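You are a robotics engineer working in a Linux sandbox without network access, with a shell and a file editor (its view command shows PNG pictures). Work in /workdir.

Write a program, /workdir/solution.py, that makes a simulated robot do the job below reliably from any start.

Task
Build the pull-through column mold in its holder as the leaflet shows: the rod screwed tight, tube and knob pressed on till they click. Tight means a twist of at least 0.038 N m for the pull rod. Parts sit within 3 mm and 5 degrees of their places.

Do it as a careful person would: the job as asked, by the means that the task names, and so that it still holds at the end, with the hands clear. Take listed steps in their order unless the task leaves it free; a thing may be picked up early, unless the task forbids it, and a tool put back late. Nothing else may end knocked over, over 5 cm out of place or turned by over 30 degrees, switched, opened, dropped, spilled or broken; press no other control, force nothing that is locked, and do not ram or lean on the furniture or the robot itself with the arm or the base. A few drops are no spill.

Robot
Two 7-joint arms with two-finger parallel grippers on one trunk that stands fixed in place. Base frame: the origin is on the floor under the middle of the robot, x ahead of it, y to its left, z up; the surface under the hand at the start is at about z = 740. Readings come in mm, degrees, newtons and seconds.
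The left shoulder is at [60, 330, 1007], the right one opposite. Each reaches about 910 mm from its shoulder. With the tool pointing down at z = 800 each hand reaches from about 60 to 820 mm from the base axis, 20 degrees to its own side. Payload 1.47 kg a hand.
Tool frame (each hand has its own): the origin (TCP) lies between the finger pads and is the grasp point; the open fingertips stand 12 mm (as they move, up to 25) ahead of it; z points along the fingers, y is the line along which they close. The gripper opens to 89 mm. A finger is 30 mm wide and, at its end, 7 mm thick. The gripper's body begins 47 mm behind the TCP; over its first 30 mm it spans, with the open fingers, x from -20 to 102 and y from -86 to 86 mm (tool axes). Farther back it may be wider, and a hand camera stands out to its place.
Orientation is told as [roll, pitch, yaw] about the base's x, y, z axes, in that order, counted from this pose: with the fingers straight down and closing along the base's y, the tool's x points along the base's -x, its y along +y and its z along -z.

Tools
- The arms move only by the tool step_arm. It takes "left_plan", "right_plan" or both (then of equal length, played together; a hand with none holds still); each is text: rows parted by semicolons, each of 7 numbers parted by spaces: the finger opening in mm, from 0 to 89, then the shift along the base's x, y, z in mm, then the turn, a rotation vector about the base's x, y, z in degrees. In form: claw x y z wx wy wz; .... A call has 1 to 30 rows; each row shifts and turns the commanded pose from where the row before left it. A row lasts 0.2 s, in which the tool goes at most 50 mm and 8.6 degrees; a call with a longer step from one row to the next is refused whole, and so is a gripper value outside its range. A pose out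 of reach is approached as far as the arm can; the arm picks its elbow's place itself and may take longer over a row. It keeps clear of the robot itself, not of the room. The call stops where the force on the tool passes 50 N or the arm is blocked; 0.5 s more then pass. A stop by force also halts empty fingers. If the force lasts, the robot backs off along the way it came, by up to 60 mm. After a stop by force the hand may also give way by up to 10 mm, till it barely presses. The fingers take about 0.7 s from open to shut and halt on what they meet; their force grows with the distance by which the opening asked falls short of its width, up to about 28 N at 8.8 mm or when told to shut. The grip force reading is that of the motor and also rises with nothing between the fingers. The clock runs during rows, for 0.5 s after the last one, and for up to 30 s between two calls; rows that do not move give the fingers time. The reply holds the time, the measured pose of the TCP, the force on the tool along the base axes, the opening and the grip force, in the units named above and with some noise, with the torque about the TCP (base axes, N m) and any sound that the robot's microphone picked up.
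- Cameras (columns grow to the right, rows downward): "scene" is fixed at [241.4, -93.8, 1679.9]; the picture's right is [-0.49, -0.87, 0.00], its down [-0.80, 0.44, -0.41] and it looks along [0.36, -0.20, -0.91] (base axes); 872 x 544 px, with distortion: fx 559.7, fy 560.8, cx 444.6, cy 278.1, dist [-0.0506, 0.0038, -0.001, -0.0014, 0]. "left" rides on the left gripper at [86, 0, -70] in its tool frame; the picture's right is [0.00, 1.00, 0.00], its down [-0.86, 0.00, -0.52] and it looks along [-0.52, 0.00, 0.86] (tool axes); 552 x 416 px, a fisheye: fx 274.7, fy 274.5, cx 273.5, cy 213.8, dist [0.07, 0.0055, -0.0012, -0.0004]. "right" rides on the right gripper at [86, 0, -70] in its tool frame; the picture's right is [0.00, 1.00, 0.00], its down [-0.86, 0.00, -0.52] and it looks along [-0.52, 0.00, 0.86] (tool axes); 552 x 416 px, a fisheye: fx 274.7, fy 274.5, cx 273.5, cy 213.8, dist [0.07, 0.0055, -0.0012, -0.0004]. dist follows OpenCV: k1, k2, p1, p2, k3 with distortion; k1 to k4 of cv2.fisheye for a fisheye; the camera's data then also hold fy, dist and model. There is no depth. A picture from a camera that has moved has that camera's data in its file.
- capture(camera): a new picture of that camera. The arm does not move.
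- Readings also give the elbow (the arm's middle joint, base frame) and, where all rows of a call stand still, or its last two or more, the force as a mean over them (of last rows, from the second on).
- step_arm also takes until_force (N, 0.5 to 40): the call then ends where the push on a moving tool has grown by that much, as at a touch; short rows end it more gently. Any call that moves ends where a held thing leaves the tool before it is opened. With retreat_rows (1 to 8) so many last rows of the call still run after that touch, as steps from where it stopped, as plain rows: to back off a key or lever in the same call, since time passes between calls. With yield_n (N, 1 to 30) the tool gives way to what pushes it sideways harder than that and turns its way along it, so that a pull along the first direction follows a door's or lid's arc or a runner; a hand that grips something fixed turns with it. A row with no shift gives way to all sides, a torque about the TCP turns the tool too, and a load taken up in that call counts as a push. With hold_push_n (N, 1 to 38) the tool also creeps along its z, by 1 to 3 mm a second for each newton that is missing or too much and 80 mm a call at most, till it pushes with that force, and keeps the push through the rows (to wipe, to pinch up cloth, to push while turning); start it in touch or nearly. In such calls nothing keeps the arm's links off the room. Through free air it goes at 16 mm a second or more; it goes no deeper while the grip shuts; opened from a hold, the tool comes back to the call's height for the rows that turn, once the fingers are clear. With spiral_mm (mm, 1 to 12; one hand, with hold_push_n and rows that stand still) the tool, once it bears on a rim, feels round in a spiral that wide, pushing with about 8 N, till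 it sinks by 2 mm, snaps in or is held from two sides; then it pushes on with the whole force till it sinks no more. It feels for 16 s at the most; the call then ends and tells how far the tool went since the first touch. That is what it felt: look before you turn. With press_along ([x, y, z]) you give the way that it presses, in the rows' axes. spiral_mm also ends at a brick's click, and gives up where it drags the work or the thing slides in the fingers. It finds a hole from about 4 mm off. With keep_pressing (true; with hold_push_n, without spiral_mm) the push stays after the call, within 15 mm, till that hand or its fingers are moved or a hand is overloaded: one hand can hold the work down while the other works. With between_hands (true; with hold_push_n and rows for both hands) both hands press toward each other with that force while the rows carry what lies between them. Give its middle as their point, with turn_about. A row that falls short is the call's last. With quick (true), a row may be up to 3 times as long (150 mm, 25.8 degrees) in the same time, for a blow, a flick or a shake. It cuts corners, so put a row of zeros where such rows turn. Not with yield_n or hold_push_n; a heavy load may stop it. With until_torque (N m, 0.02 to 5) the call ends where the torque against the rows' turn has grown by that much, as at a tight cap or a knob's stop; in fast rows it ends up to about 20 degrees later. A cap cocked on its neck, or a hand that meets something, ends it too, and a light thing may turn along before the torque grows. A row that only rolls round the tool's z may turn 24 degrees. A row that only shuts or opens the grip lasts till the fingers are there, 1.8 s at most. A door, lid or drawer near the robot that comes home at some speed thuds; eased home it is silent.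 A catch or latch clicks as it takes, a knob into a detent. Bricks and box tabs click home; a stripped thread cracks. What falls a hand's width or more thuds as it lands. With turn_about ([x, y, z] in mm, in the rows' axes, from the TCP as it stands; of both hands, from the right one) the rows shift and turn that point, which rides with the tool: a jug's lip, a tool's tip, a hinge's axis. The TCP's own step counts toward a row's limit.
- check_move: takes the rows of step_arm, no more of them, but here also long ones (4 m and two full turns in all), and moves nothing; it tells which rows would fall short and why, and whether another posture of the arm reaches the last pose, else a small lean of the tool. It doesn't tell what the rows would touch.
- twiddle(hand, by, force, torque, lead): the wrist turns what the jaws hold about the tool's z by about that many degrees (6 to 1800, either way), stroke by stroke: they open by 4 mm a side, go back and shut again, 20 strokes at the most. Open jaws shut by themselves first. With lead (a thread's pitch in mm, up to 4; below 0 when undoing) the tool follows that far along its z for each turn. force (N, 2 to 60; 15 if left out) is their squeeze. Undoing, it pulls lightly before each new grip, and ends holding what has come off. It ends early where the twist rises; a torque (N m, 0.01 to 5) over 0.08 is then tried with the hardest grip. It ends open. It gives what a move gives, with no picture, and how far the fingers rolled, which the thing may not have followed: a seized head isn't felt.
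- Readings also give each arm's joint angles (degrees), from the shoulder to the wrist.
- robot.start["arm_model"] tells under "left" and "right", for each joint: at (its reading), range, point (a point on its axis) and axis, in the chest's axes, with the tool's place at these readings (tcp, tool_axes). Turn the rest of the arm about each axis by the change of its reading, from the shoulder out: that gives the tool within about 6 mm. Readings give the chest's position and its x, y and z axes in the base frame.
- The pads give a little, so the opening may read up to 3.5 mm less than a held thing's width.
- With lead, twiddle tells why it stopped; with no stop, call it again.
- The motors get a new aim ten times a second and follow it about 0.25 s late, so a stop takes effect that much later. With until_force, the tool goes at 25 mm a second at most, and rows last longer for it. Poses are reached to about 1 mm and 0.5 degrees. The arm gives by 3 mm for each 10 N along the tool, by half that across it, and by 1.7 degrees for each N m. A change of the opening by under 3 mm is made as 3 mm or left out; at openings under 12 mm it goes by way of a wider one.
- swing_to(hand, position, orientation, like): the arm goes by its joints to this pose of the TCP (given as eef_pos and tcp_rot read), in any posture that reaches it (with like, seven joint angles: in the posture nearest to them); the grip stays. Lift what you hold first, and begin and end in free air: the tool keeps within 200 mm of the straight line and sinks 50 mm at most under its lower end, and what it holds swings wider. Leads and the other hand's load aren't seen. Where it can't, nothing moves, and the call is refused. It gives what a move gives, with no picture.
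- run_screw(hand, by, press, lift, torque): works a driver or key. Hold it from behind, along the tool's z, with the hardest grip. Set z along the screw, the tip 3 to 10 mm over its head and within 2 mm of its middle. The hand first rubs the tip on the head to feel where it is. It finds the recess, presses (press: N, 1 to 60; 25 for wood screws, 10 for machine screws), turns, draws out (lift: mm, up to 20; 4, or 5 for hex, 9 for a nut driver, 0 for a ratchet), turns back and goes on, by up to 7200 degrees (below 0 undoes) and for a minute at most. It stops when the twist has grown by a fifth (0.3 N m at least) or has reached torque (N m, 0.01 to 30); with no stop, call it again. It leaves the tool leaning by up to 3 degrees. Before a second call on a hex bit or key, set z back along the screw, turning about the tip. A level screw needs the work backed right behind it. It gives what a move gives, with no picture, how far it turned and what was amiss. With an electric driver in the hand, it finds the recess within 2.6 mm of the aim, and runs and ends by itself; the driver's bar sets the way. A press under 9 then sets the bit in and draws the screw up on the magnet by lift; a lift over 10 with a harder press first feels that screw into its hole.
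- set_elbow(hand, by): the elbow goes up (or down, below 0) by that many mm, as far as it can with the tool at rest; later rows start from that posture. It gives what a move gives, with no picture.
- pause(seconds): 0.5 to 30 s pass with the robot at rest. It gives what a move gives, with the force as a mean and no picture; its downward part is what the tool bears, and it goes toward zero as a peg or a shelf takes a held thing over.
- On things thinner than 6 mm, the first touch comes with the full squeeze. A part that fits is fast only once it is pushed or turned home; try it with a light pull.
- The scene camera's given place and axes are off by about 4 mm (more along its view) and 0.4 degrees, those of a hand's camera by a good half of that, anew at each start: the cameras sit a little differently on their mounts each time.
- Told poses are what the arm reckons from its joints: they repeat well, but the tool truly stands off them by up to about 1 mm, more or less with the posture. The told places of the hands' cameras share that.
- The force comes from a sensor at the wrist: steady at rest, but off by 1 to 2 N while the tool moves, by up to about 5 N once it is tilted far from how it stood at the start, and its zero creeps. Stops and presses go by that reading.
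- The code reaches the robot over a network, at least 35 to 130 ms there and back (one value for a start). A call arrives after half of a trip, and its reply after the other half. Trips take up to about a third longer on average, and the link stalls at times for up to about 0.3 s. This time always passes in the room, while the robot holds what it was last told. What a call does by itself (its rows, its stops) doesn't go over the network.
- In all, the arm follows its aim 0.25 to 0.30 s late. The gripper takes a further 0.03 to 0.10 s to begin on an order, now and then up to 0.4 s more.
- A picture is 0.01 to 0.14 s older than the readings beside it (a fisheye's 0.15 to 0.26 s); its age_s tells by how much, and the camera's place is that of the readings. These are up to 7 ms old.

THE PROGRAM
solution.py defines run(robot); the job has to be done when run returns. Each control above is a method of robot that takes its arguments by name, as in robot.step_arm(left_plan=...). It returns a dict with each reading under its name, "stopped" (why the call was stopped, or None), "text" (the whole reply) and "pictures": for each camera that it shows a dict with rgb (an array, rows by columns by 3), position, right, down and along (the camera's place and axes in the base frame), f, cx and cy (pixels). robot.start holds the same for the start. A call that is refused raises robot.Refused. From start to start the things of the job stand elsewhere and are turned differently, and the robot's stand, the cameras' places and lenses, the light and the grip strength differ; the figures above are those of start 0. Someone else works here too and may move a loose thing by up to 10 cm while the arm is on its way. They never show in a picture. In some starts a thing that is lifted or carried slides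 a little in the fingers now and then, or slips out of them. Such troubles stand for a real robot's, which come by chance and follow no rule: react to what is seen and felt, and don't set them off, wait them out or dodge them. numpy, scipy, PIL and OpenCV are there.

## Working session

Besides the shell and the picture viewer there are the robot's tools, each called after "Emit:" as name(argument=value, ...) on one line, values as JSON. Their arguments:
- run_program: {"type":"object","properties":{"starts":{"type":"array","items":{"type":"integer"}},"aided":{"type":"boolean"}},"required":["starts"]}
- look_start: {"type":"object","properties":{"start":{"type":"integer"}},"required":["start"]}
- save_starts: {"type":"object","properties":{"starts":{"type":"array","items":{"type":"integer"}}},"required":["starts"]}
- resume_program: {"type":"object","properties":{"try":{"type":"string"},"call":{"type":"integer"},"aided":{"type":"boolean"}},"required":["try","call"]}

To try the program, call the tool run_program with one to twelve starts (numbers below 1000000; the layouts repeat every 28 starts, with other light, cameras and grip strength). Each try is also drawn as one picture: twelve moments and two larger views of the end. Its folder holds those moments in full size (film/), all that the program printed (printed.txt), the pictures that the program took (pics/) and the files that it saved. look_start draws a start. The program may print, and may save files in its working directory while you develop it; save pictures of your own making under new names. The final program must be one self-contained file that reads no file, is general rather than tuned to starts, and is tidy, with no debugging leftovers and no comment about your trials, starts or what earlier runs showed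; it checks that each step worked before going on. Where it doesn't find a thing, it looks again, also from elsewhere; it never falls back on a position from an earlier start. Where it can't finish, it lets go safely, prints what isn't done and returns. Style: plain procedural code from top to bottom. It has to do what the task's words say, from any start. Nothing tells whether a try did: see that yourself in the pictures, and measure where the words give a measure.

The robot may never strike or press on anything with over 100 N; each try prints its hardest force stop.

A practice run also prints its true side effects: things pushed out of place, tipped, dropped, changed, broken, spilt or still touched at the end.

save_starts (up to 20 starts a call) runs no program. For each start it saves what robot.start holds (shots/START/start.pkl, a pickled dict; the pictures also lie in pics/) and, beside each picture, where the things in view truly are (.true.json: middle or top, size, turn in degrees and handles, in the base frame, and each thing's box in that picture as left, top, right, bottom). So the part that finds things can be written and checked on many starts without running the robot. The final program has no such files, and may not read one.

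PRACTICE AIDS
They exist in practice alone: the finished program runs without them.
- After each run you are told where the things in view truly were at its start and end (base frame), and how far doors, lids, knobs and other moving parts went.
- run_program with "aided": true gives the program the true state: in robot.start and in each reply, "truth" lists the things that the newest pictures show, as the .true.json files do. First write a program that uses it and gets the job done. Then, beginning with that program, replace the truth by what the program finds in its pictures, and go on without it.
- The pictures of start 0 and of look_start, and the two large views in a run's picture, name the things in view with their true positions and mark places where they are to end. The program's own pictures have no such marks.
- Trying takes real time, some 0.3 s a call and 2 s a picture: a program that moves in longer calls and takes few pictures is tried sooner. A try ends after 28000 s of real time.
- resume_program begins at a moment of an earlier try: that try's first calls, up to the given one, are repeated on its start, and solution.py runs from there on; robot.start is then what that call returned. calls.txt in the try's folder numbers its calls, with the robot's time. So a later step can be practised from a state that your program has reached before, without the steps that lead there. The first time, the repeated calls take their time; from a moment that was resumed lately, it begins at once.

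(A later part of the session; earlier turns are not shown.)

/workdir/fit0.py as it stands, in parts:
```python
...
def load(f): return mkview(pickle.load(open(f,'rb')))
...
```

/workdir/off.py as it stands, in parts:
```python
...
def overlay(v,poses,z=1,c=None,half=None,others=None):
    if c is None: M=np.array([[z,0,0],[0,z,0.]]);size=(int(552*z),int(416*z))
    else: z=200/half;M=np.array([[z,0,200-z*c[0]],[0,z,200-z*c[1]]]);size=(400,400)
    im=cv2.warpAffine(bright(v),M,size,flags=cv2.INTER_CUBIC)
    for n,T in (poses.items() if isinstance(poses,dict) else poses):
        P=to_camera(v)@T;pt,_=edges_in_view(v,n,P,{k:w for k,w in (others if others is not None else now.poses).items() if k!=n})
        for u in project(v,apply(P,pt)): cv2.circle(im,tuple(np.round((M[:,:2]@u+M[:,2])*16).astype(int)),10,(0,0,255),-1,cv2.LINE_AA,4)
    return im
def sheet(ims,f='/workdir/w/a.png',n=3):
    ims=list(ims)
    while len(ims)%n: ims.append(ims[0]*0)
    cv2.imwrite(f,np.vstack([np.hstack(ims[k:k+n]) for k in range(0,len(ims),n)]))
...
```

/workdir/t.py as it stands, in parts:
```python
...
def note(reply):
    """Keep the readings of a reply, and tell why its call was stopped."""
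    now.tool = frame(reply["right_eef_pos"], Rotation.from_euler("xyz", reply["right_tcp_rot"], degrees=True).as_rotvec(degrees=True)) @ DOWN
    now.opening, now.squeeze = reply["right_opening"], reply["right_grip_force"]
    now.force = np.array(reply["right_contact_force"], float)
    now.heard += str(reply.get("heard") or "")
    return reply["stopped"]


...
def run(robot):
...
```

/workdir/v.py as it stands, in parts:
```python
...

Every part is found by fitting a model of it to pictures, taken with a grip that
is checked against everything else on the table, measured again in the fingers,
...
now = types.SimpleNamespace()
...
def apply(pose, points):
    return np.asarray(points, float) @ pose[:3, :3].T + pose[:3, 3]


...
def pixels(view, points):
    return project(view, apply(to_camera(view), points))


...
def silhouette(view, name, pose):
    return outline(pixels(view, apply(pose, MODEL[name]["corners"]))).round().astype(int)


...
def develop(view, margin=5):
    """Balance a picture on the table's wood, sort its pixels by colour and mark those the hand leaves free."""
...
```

```bash
cd /workdir; cat runs/019_start0/log.txt | grep -v " route \| stock " | cut -c1-170
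```

```text
31 calibrate [86.37 -2.10 -70.31] [-0.34 -0.07 0.09] [638.53 -278.19 737.91] 0.11 [0.71 0.74 0.94 0.66 0.86 0.88 0.69 0.66 0.63 0.71 0.80 0.68 0.76 0.71 0.71 0.79 0.71 0.
31 calibrate [86.37 -2.10 -70.31] [-0.00 0.00 0.00] [638.51 -278.20 737.92] 0.10 [0.71 0.74 0.95 0.67 0.86 0.87 0.69 0.66 0.64 0.70 0.80 0.68 0.76 0.71 0.71 0.79 0.70 0.7
31 near_seat cup [-0.45 -0.91 9.99] [1.27 0.64 0.17] (0.23 0.26) -0.33 [-0.01]
31 plan cup 0.96 ([464.44 -238.27 772.89 159.91 -0.37 0.10] 71.40 [638.30 -278.17 782.54 180.10 0.00 -0.00] 71.40 [0.00 0.00 34.62])
34 locate cup [-1.01 0.06 0.16] [0.31 -0.08 -0.24] 0.78 1.85 [0.84]
38 gripped cup 50.00 5.30 [-0.30 0.60 2.40] [-1.05 0.31 0.95]
42 load cup [-0.12 0.23 -0.30] [-0.12 -0.12 -0.15] 0.44 0.26
42 base holder [-0.12 0.03 0.05] [0.00 -0.01 0.04] 0.28 -0.05
42 feel cup False 35.11 [-0.47 -0.59] [0.12 -0.01] 0.22 [-0.30 0.10 -0.40] [-0.29 -0.41 -0.47]
47 load cup [-1.42 0.44 1.10] [-0.11 -0.64 -0.03] 0.50 0.41
47 load cup [2.57 0.57 -2.19] [-0.01 1.11 0.42] 0.41 0.17
47 base holder [-0.05 0.02 0.04] [-0.00 -0.00 -0.01] 0.35 0.01
47 feel cup True 7.81 [1.68 -1.41] [-0.35 0.10] -0.28 [-0.70 -0.10 0.00] [0.10 0.10 0.20]
51 load cup [-1.32 0.22 1.14] [0.13 -0.60 -0.06] 0.49 0.34
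51 seated cup 0.46 (1) [-0.20 -0.10 0.00]
60 near_seat cup [-0.38 0.63 0.26] [0.49 0.07 -0.03] (0.77 0.37) 1.73 [0.87]
60 plan screen 1.28 ([739.82 -300.11 771.75 127.76 -0.16 0.46] 29 [637.93 -277.61 788.15 180.07 0.00 -0.00] 22 [0.00 0.00 34.97])
63 locate screen [-0.50 1.26 0.13] [-0.05 -0.05 -0.10] 0.71 1.06 [0.60]
67 gripped screen 14.80 28.10 [-0.40 0.00 0.10] [0.05 0.31 0.03]
71 load screen [0.04 -0.16 -0.87] [0.08 1.16 0.01] 0.70 0.56
71 base cup [-0.01 0.06 0.03] [-0.00 -0.00 0.07] 0.73 0.79
71 feel screen False 46.29 [-0.32 0.79] [-0.98 -0.24] 0.11 [-0.10 0.00 -0.20] [-0.18 0.45 0.11]
75 load screen [1.01 -0.06 -0.75] [0.05 1.36 -0.02] 0.70 0.56
75 base cup [-0.14 0.03 0.09] [0.00 -0.01 -0.01] 0.81 0.79
75 feel screen False 19.70 [1.38 0.61] [-1.73 -0.09] 0.15 [-0.20 0.10 -0.20] [0.02 0.39 0.05]
80 load screen [0.13 -0.10 -0.58] [0.02 -1.30 -0.04] 0.52 0.14
80 load screen [-0.48 -0.07 0.40] [0.05 -0.24 0.02] 0.51 0.14
80 base cup [-0.10 -0.04 0.09] [-0.00 -0.01 -0.01] 0.67 0.50
80 feel screen True 4.38 [0.16 0.67] [1.30 -0.06] -0.14 [-0.10 0.10 -0.40] [0.20 0.10 0.10]
84 load screen [0.29 -0.06 -0.45] [0.15 -0.65 -0.03] 0.61 0.19
84 seated screen 1.05 (1) [-0.20 0.10 -0.30]
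93 near_seat screen [0.72 -0.72 0.97] [0.67 0.74 -0.09] (0.87 0.85) 0.92 [0.49]
93 plan rod 1.09 ([715.54 -411.42 883.84 180.00 -0.15 -0.41] 22 [638.66 -278.52 912.14 180.03 0.00 -0.00] 22 [0.00 0.00 141.77])
96 locate rod [0.01 0.35 -0.02] [-0.00 0.30 0.00] 0.80 0.81 [0.12]
100 gripped rod 7.80 27.60 [-0.40 0.00 -0.40] [0.90 0.46 -0.82]
104 load rod [-0.21 -0.86 0.00] [0.23 0.40 -0.00] 0.91 0.35
104 base screen [0.04 0.04 -0.00] [-0.00 -0.00 -0.01] 0.92 1.06
104 feel rod False 28.99 [0.25 0.75] [-0.50 -0.18] -0.02 [-0.10 -0.10 -0.70] [0.23 -0.13 -0.13]
109 load rod [-0.57 -0.28 -0.03] [0.10 -0.15 -0.00] 0.84 0.28
109 seated rod -0.77 (0) [-0.10 0.10 -0.30]
118 near_seat rod [0.49 0.23 -0.66] [0.19 -0.16 -0.01] (0.75 0.63 0.60) 0.78 [0.16]
121 locate rod [-0.24 -0.20 -0.00] [0.29 -0.01 0.00] 0.81 0.90 [0.11]
125 twiddle None 1230.00 [638.00 -279.00 915.40 29.90 0.64 -0.90]
126 STOP the twist at the wrist rose to the torque asked for
126 twiddle the twist at the wrist rose to the torque asked for 921.00 [637.90 -278.10 914.40 176.70 -0.03 -0.60]
127 STOP the twist at the wrist rose to the torque asked for
127 twiddle the twist at the wrist rose to the torque asked for 2.00 [637.80 -278.90 914.10 166.60 -0.26 -0.66]
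136 near_seat rod [-1.12 -0.26 -6.18] [0.15 0.43 0.01] (0.58 0.63 0.52) 0.57 [0.12]
136 plan tube 3.19 ([648.32 -32.03 768.69 139.15 -28.65 -34.49] 64 [637.68 -272.31 835.78 270.12 -45.00 -0.10] 64 [-5.39 0.00 77.39])
139 locate tube [-0.35 -0.29 -0.23] [0.07 0.30 0.33] 0.99 1.10 [0.79]
143 gripped tube 50.00 27.70 [0.10 0.20 0.10] [-4.33 -0.17 3.18]
147 load tube [0.10 0.15 0.38] [-0.23 -0.06 0.05] 0.95 0.37
147 base cup [0.00 0.00 0.00] [-0.00 -0.00 -0.00] 0.00 0.00
147 feel tube False 185.66 [0.93 -0.78] [-0.08 -0.18] 0.04 [0.00 -0.10 -0.70] [0.71 -0.63 0.17]
152 load tube [0.30 0.08 -0.21] [-0.02 0.37 -0.06] 0.95 0.37
152 base cup [0.39 -0.23 0.11] [0.02 0.00 -0.14] 0.52 0.25
152 feel tube False 28.79 [0.52 0.45] [-0.05 -0.65] 0.24 [0.00 -0.10 -0.70] [0.54 -0.39 -0.86]
157 load tube [0.04 0.00 -0.03] [-0.05 0.10 -0.02] 0.93 0.28
157 load tube [-0.38 -0.02 -0.42] [0.01 -0.10 -0.09] 0.81 0.29
157 base cup [0.08 -0.05 0.01] [0.00 -0.00 -0.06] 0.90 0.48
157 feel tube True 14.43 [0.58 -0.02] [-0.07 -0.05] -0.03 [0.10 0.40 -0.60] [0.20 0.30 0.20]
161 load tube [0.29 0.04 0.21] [-0.13 0.92 0.04] 0.96 0.38
161 load tube [-0.14 -0.03 -0.37] [0.11 -0.37 0.01] 0.78 0.27
161 base cup [-0.07 -0.03 0.02] [0.00 -0.00 0.04] 0.91 0.48
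161 feel tube True 14.63 [-0.20 -0.00] [-0.12 -0.51] 0.31 [0.20 -0.20 0.30] [0.00 0.00 0.00]
165 load tube [0.24 0.03 0.40] [-0.06 0.15 -0.03] 0.94 0.37
165 load tube [-0.00 0.04 -0.04] [-0.09 0.04 -0.08] 0.94 0.37
165 base cup [0.05 0.15 -0.10] [-0.02 0.00 -0.02] 0.75 0.34
165 feel tube True 14.96 [0.19 0.61] [0.13 -0.30] 0.03 [0.30 -0.50 -0.20] [0.00 0.10 0.00]
169 load tube [0.07 -0.03 0.15] [0.06 -0.45 -0.04] 0.96 0.30
169 load tube [-0.54 0.04 -0.48] [-0.11 0.17 -0.04] 0.79 0.28
169 base cup [-0.01 -0.06 0.03] [0.00 -0.00 0.00] 0.74 0.37
169 feel tube True 14.28 [0.49 -0.51] [-0.20 0.29] 0.18 [0.40 -0.50 -0.70] [0.00 0.10 0.00]
173 load tube [0.44 -0.01 0.24] [-0.01 0.80 0.11] 0.93 0.37
173 load tube [-0.07 -0.02 -0.26] [0.08 -0.16 0.10] 0.81 0.29
173 base cup [0.01 -0.11 0.04] [0.01 -0.00 -0.01] 0.76 0.36
173 feel tube True 14.76 [-0.41 0.27] [0.12 -0.65] -0.04 [0.60 -0.50 -0.90] [0.00 0.10 0.00]
177 load tube [0.24 -0.03 0.42] [0.10 -0.60 -0.01] 0.95 0.30
177 load tube [-0.30 0.06 -0.15] [-0.20 0.41 0.00] 0.93 0.34
177 base cup [-0.01 0.04 -0.04] [-0.01 -0.00 0.00] 0.66 0.28
177 feel tube True 14.66 [-0.67 0.25] [-0.08 0.25] 0.08 [0.30 -0.50 -0.50] [0.00 0.00 0.00]
181 load tube [0.30 -0.04 0.14] [0.13 -0.33 -0.03] 0.94 0.29
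181 load tube [-0.51 -0.01 -0.31] [-0.03 0.42 0.10] 0.73 0.24
181 base cup [0.07 -0.11 0.09] [0.01 -0.00 -0.07] 0.71 0.32
181 feel tube True 14.41 [0.60 -0.15] [-0.07 0.15] 0.03 [-0.10 0.00 -0.10] [0.00 0.00 0.00]
185 load tube [0.42 -0.04 0.27] [0.10 -0.17 -0.12] 0.96 0.33
185 load tube [-0.24 -0.07 -0.31] [0.20 0.11 0.27] 0.79 0.28
185 base cup [0.00 -0.01 -0.01] [-0.00 -0.00 -0.05] 0.68 0.28
185 feel tube True 14.61 [-0.21 0.15] [0.31 0.11] -0.43 [0.40 -0.60 -0.30] [0.00 0.00 0.00]
189 load tube [0.29 -0.02 0.38] [0.05 -0.40 -0.04] 0.95 0.30
189 load tube [-0.59 -0.05 -0.58] [0.10 -0.02 0.07] 0.79 0.28
189 base cup [-0.09 -0.09 0.06] [0.01 -0.00 0.04] 0.69 0.29
189 feel tube True 14.17 [-0.26 0.04] [0.12 0.04] -0.11 [0.40 -0.70 -0.60] [-0.10 0.10 0.00]
193 load tube [0.44 0.04 0.36] [-0.15 0.92 -0.03] 0.96 0.39
193 load tube [-0.10 0.02 -0.34] [0.02 -0.31 -0.08] 0.78 0.27
193 base cup [-0.00 0.02 0.01] [0.00 0.00 0.01] 0.70 0.31
193 feel tube True 14.68 [0.30 0.50] [0.11 -0.47] 0.05 [0.30 -0.40 -0.40] [0.00 0.00 0.00]
197 load tube [0.29 -0.02 0.50] [0.02 -0.44 -0.02] 0.97 0.30
197 load tube [-0.74 -0.01 -0.68] [0.01 -0.22 0.01] 0.79 0.28
197 base cup [0.11 0.00 -0.00] [0.00 -0.00 -0.07] 0.71 0.32
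197 feel tube True 13.99 [-0.34 -0.28] [-0.00 0.79] 0.16 [0.10 -0.40 -0.80] [-0.10 0.00 0.10]
201 load tube [0.65 0.05 0.86] [0.01 -0.30 0.03] 0.94 0.22
201 seated tube 0.44 (11) [0.10 0.30 0.20]
210 near_seat tube [1.49 -0.37 0.03] [-0.32 -1.09 -0.36] (0.77 0.38) 1.11 [0.60]
214 press tube [0.00 0.00 0.00 0.00 0.00 0.00] [0.00 0.40 0.90] 
215 press tube [-0.20 0.20 -0.20 -0.00 -0.10 -0.10] [0.00 0.00 3.10] 
216 press tube [0.00 -0.10 -0.30 0.00 -0.00 -0.20] [-0.20 0.50 4.40] 
217 press tube [0.20 0.00 -0.30 0.00 0.20 -0.00] [0.10 -0.10 5.60] 
218 press tube [0.20 -0.20 -0.50 0.10 0.20 -0.10] [-0.20 0.30 6.70] 
219 press tube [0.50 0.40 -0.40 0.10 -0.20 -0.20] [-1.10 0.10 9.50] 
220 press tube [0.40 -0.50 -0.70 0.10 0.30 0.10] [-0.30 -0.20 10.50] 
221 HEARD snap
221 press tube [0.10 -1.20 -2.30 0.10 -0.60 -0.20] [-0.80 -1.50 10.10] snap
229 near_seat tube [1.27 -0.31 -1.43] [-0.20 -0.85 -0.10] (0.82 0.35) 1.18 [0.62]
229 plan lid 1.01 ([616.46 -410.08 769.50 178.62 -0.72 -0.36] 64 [638.00 -278.15 882.73 179.71 0.00 -0.00] 64 [0.00 0.00 31.58])
232 locate lid [-1.26 -0.69 0.15] [0.17 0.26 0.39] 0.94 1.35 [0.83]
236 gripped lid 50.00 27.40 [-0.10 0.20 -0.20] [0.51 -0.16 -0.65]
240 load lid [-0.06 0.14 -0.14] [0.11 0.00 0.07] 0.85 0.85
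240 base tube [-0.01 -0.11 -0.00] [0.01 -0.00 0.02] 0.80 1.03
240 feel lid False 93.26 [-0.44 -0.42] [-0.02 -0.07] -0.40 [-0.30 0.30 -0.40] [-0.30 -0.42 0.09]
244 load lid [0.35 0.03 -0.20] [0.20 0.11 -0.03] 0.85 0.74
244 base tube [-0.14 -0.02 0.02] [0.01 -0.01 -0.03] 0.86 0.64
244 feel lid False 21.76 [0.67 -0.41] [-0.13 -0.27] 0.17 [0.00 0.10 -0.50] [0.11 -0.34 0.37]
249 load lid [-0.08 -0.03 0.03] [0.10 0.18 0.07] 0.86 0.62
249 seated lid 0.51 (0) [-0.60 0.80 0.20]
258 near_seat lid [1.27 -0.31 0.50] [-0.01 -0.79 -0.26] (0.96 0.29) 1.27 [0.85]
258 plan cone 0.83 ([473.41 -428.73 790.70 172.94 0.76 0.81] 65.40 [638.88 -278.63 907.29 179.45 0.00 -0.00] 65.40 [0.00 0.00 53.62])
261 locate cone [-1.77 0.01 0.33] [-0.37 0.16 0.33] 0.69 1.47 [0.72]
265 gripped cone 50.00 7.70 [0.30 0.40 0.80] [0.31 -0.23 0.27]
269 load cone [-0.31 0.30 -0.97] [-0.16 0.13 0.00] 0.75 1.07
269 base rod [0.01 0.08 -0.00] [-0.01 0.00 0.00] 0.62 0.39
269 feel cone False 91.31 [-0.41 0.31] [-0.31 0.29] 14.23 [0.00 0.30 -0.20] [-0.42 0.14 -0.11]
274 load cone [0.27 0.12 -0.20] [-0.14 0.13 0.00] 0.74 1.03
274 load cone [0.83 0.10 -0.80] [-0.06 0.21 -0.00] 0.75 1.03
274 base rod [-0.00 0.09 0.00] [-0.01 -0.00 0.00] 0.53 0.10
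274 feel cone True 54.71 [0.93 -0.35] [-0.25 0.30] 14.23 [0.30 0.40 0.30] [0.00 0.10 0.00]
279 load cone [0.00 -0.08 0.16] [0.09 -0.08 -0.00] 0.78 0.89
279 seated cone 0.24 (1 0) [0.10 0.30 0.50]
288 near_seat cone [-0.18 -0.03 0.73] [0.66 0.56 0.03] (0.85 0.32 0.16) 2.03 [0.83]
288 plan knob 0.89 ([705.57 -183.67 768.77 172.69 -0.25 -0.07] 37.70 [638.76 -278.92 941.10 180.04 0.00 -0.00] 37.70 [0.00 0.00 30.93])
291 locate knob [-0.23 -0.40 -0.03] [0.01 -0.15 0.05] 0.76 1.20 [0.70]
295 gripped knob 24.10 27.90 [0.10 0.30 -0.10] [0.01 0.99 -0.04]
299 load knob [-0.24 -0.39 -0.36] [-0.04 0.99 0.00] 0.55 0.28
299 base rod [-0.02 0.06 0.01] [-0.01 -0.00 0.00] 0.73 0.48
299 feel knob False 34.20 [-0.93 0.79] [-1.24 -0.25] -0.20 [-0.10 0.30 -0.20] [-0.66 0.30 -0.14]
304 load knob [0.06 -0.27 0.10] [0.00 0.70 -0.00] 0.67 0.43
304 seated knob -0.60 (0) [-0.10 0.40 0.50]
313 near_seat knob [0.44 0.68 -0.26] [-0.75 -0.39 0.01] (0.60 0.26) 0.71 [0.49]
317 press knob [0.00 0.00 0.00 0.00 0.00 0.00] [-0.30 0.40 0.30] 
318 press knob [0.20 0.00 -0.10 0.00 -0.00 -0.10] [-0.50 0.40 1.80] 
319 press knob [-0.30 -0.20 -0.20 0.00 0.00 -0.30] [-0.20 0.30 3.70] 
320 press knob [0.50 0.20 -0.50 0.00 0.00 -0.30] [-0.80 0.20 5.50] 
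321 press knob [0.00 -0.20 -0.50 -0.00 0.10 0.10] [0.10 0.50 6.40] 
322 press knob [0.50 0.30 -0.60 0.00 0.00 0.00] [-0.40 0.30 9.20] 
323 press knob [0.70 0.10 -0.60 -0.00 0.10 -0.10] [-0.60 0.30 10.20] 
324 press knob [0.10 -0.10 -0.70 -0.00 0.10 -0.20] [0.00 0.40 11.30] 
325 press knob [0.40 0.30 -0.70 0.00 0.10 -0.30] [-0.50 0.00 13.70] 
326 press knob [0.60 0.10 -0.80 0.00 -0.20 0.10] [-0.30 0.60 14.90] 
327 press knob [0.20 0.20 -0.80 0.00 -0.20 -0.00] [0.20 0.50 16.30] 
328 press knob [0.20 0.10 -0.90 0.00 0.30 -0.30] [-0.20 0.20 18.70] 
329 press knob [0.20 -0.20 -0.90 0.00 0.00 -0.20] [-0.10 0.70 19.90] 
330 press knob [0.70 -0.10 -1.00 0.00 0.00 0.00] [-0.80 0.30 22.50] 
331 press knob [0.40 0.00 -1.00 0.00 0.00 0.00] [-0.30 0.40 23.30] 
332 press knob [0.40 0.10 -1.00 -0.00 0.00 -0.10] [-0.30 0.30 24.70] 
333 HEARD snap
341 near_seat knob [0.48 0.48 -1.33] [-0.54 -0.71 0.01] (0.56 0.24) 0.60 [0.43]
```

View /workdir/runs/019_start0/film.png

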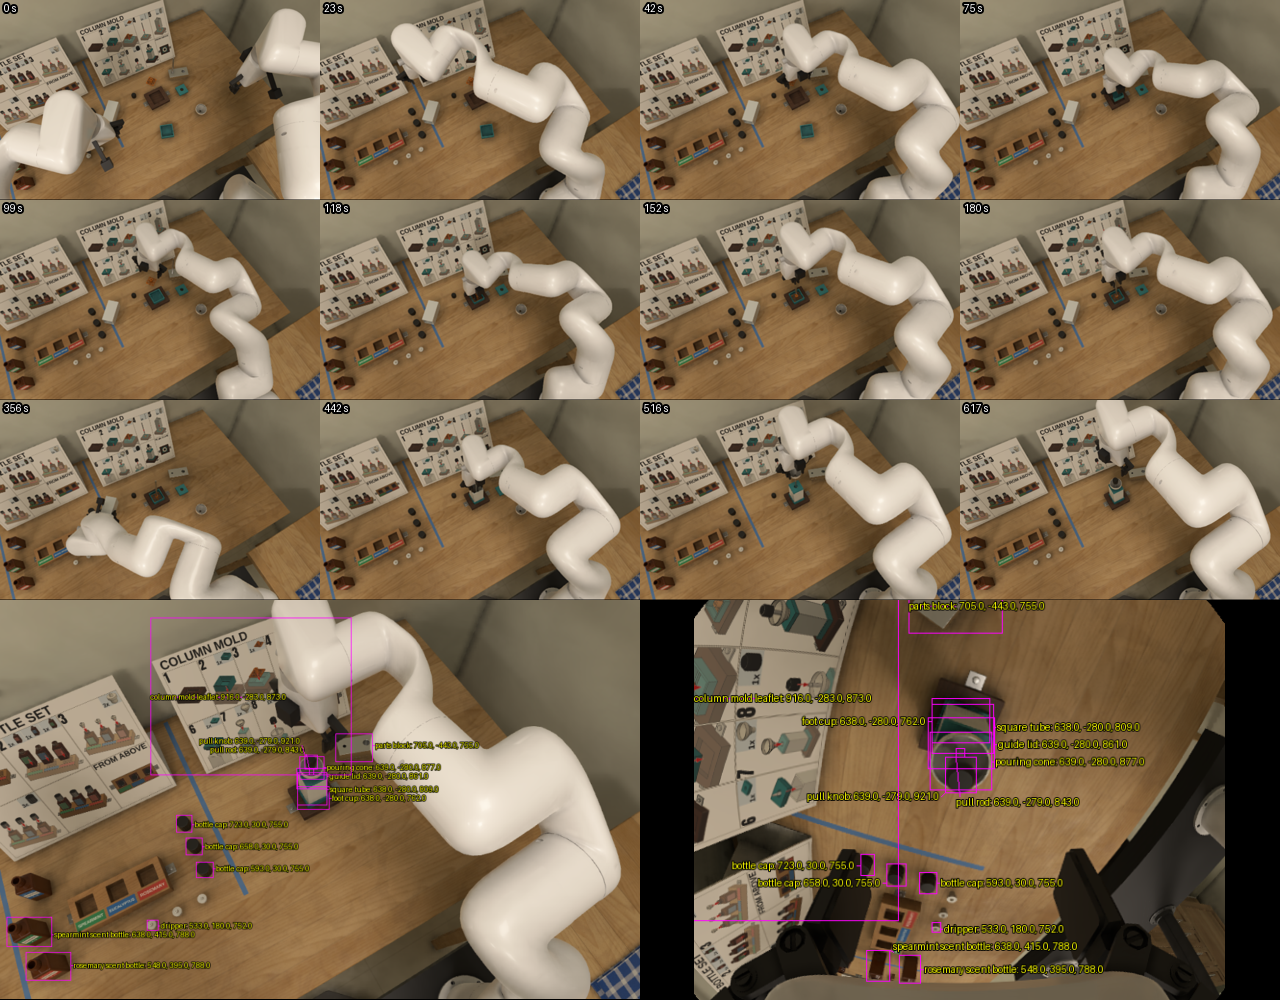

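```bash
cd /workdir
cat > rep.py <<'E'
"""offline access to a recorded run: state(run, n) restores what the program knew"""
from off import *
def records(d):
    R=[];f=open(glob.glob(f'/workdir/runs/{d}*')[0]+'/rec.pkl','rb')
    try:
        while True: R.append(pickle.load(f))
    except EOFError: return R
class End(BaseException): pass
class Fake:
    class Refused(Exception): pass
    def __init__(s,R,upto): s.R=R;s.start=R[0][2];s.n=0;s.upto=upto
    def __getattr__(s,k):
        def call(**kw):
            if s.n>=min(s.upto,len(s.R)-1): raise End('end')
            if s.R[s.n+1][0]!=k: raise End(f'diverged at {s.n+1}: {k} vs {s.R[s.n+1][0]}')
            s.n+=1;return s.R[s.n][2]
        return call
def replay(d,upto=10**6):
    try: run(Fake(records(d),upto))
    except End as e: print(e)
def view_at(R,n):
    note(R[n-1][2]);v=dict(R[n][2]['pictures']['right'],tool=now.tool,opening=now.opening);develop(v);return v
def zoom(v,poses,name,half=None):
    c=silhouette(v,name,poses[name]);return overlay(v,poses,c=(c.max(0)+c.min(0))/2,half=half or np.ptp(c,axis=0).max()*.65+10,others=poses)
E
cat > h8.py <<'E'
from rep import *
import off
R=records('019');print([(j['range'],j['at']) for j in R[0][2]['arm_model']['right']['joints']] if 'joints' in R[0][2]['arm_model']['right'] else R[0][2]['arm_model']['right'])
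for n in range(35,40): print(n,R[n][1],R[n][2].get('right_eef_pos'),R[n][2].get('right_contact_force'),R[n][2]['stopped']) if n!=37 else print(n,R[n][2].get('right_eef_pos'),R[n][2]['stopped'])
ims=[];sb=off.sight_base
def hook(view,name):
    sb(view,name)
    if now.robot.n in (42,47,71,80,104,152,161,274,299):
        P={**now.poses,now.load:now.tool@now.held};c=pixels(view,apply(P[now.load],(0,0,0)))
        ims.append(overlay(view,{k:P[k] for k in (name,now.load)},c=c,half={'rod':50,'tube':100,'knob':70}.get(now.load,95),others=P))
off.sight_base=hook
replay('019',300);sheet(ims)
E
python h8.py | cut -c1-300
```

```text
{'at': [-67.38, -23.26, 33.06, 116.83, 12.5, 82.98, 141.89], 'range': [[-175.0, 175.0], [-116.0, 118.0], [-175.0, 175.0], [-3.0, 181.0], [-175.0, 175.0], [-95.0, 178.0], [-175.0, 175.0]], 'point': [[60.0, -330.0, 0.0], [60.0, -330.0, 0.0], [15.5, -223.2, 269.2], [57.5, -249.5, 286.6], [342.8, -451.3
35 {'right_plan': '71.4 0 0 0 0 0 0'} [465.6, -238.3, 838.1] [-0.2, 0.0, 0.1] None
36 {'right_plan': '71.400 -1.391 -0.331 -9.895 0.320 -0.062 -0.266'} [464.3, -237.8, 828.2] [-0.1, 0.2, -0.1] None
37 [464.0, -238.7, 773.0] None
38 {'right_plan': '48.0 0 0 0 0 0 0'} [464.5, -238.4, 774.0] [-0.3, 0.6, 2.4] None
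39 {'right_plan': '48.000 0.000 0.000 4.500 -0.000 0.000 0.000;48.000 0.000 0.000 4.500 0.000 -0.000 -0.000;48.000 0.000 0.000 4.500 0.000 -0.000 -0.000;48.000 0.000 0.000 4.500 0.000 -0.000 -0.000;48.000 0.000 0.000 4.500 0.000 -0.000 -0.000;48.000 0.000 0.000 4.500 0.000 -0.000 -0.000;48.000 0.000
end
```

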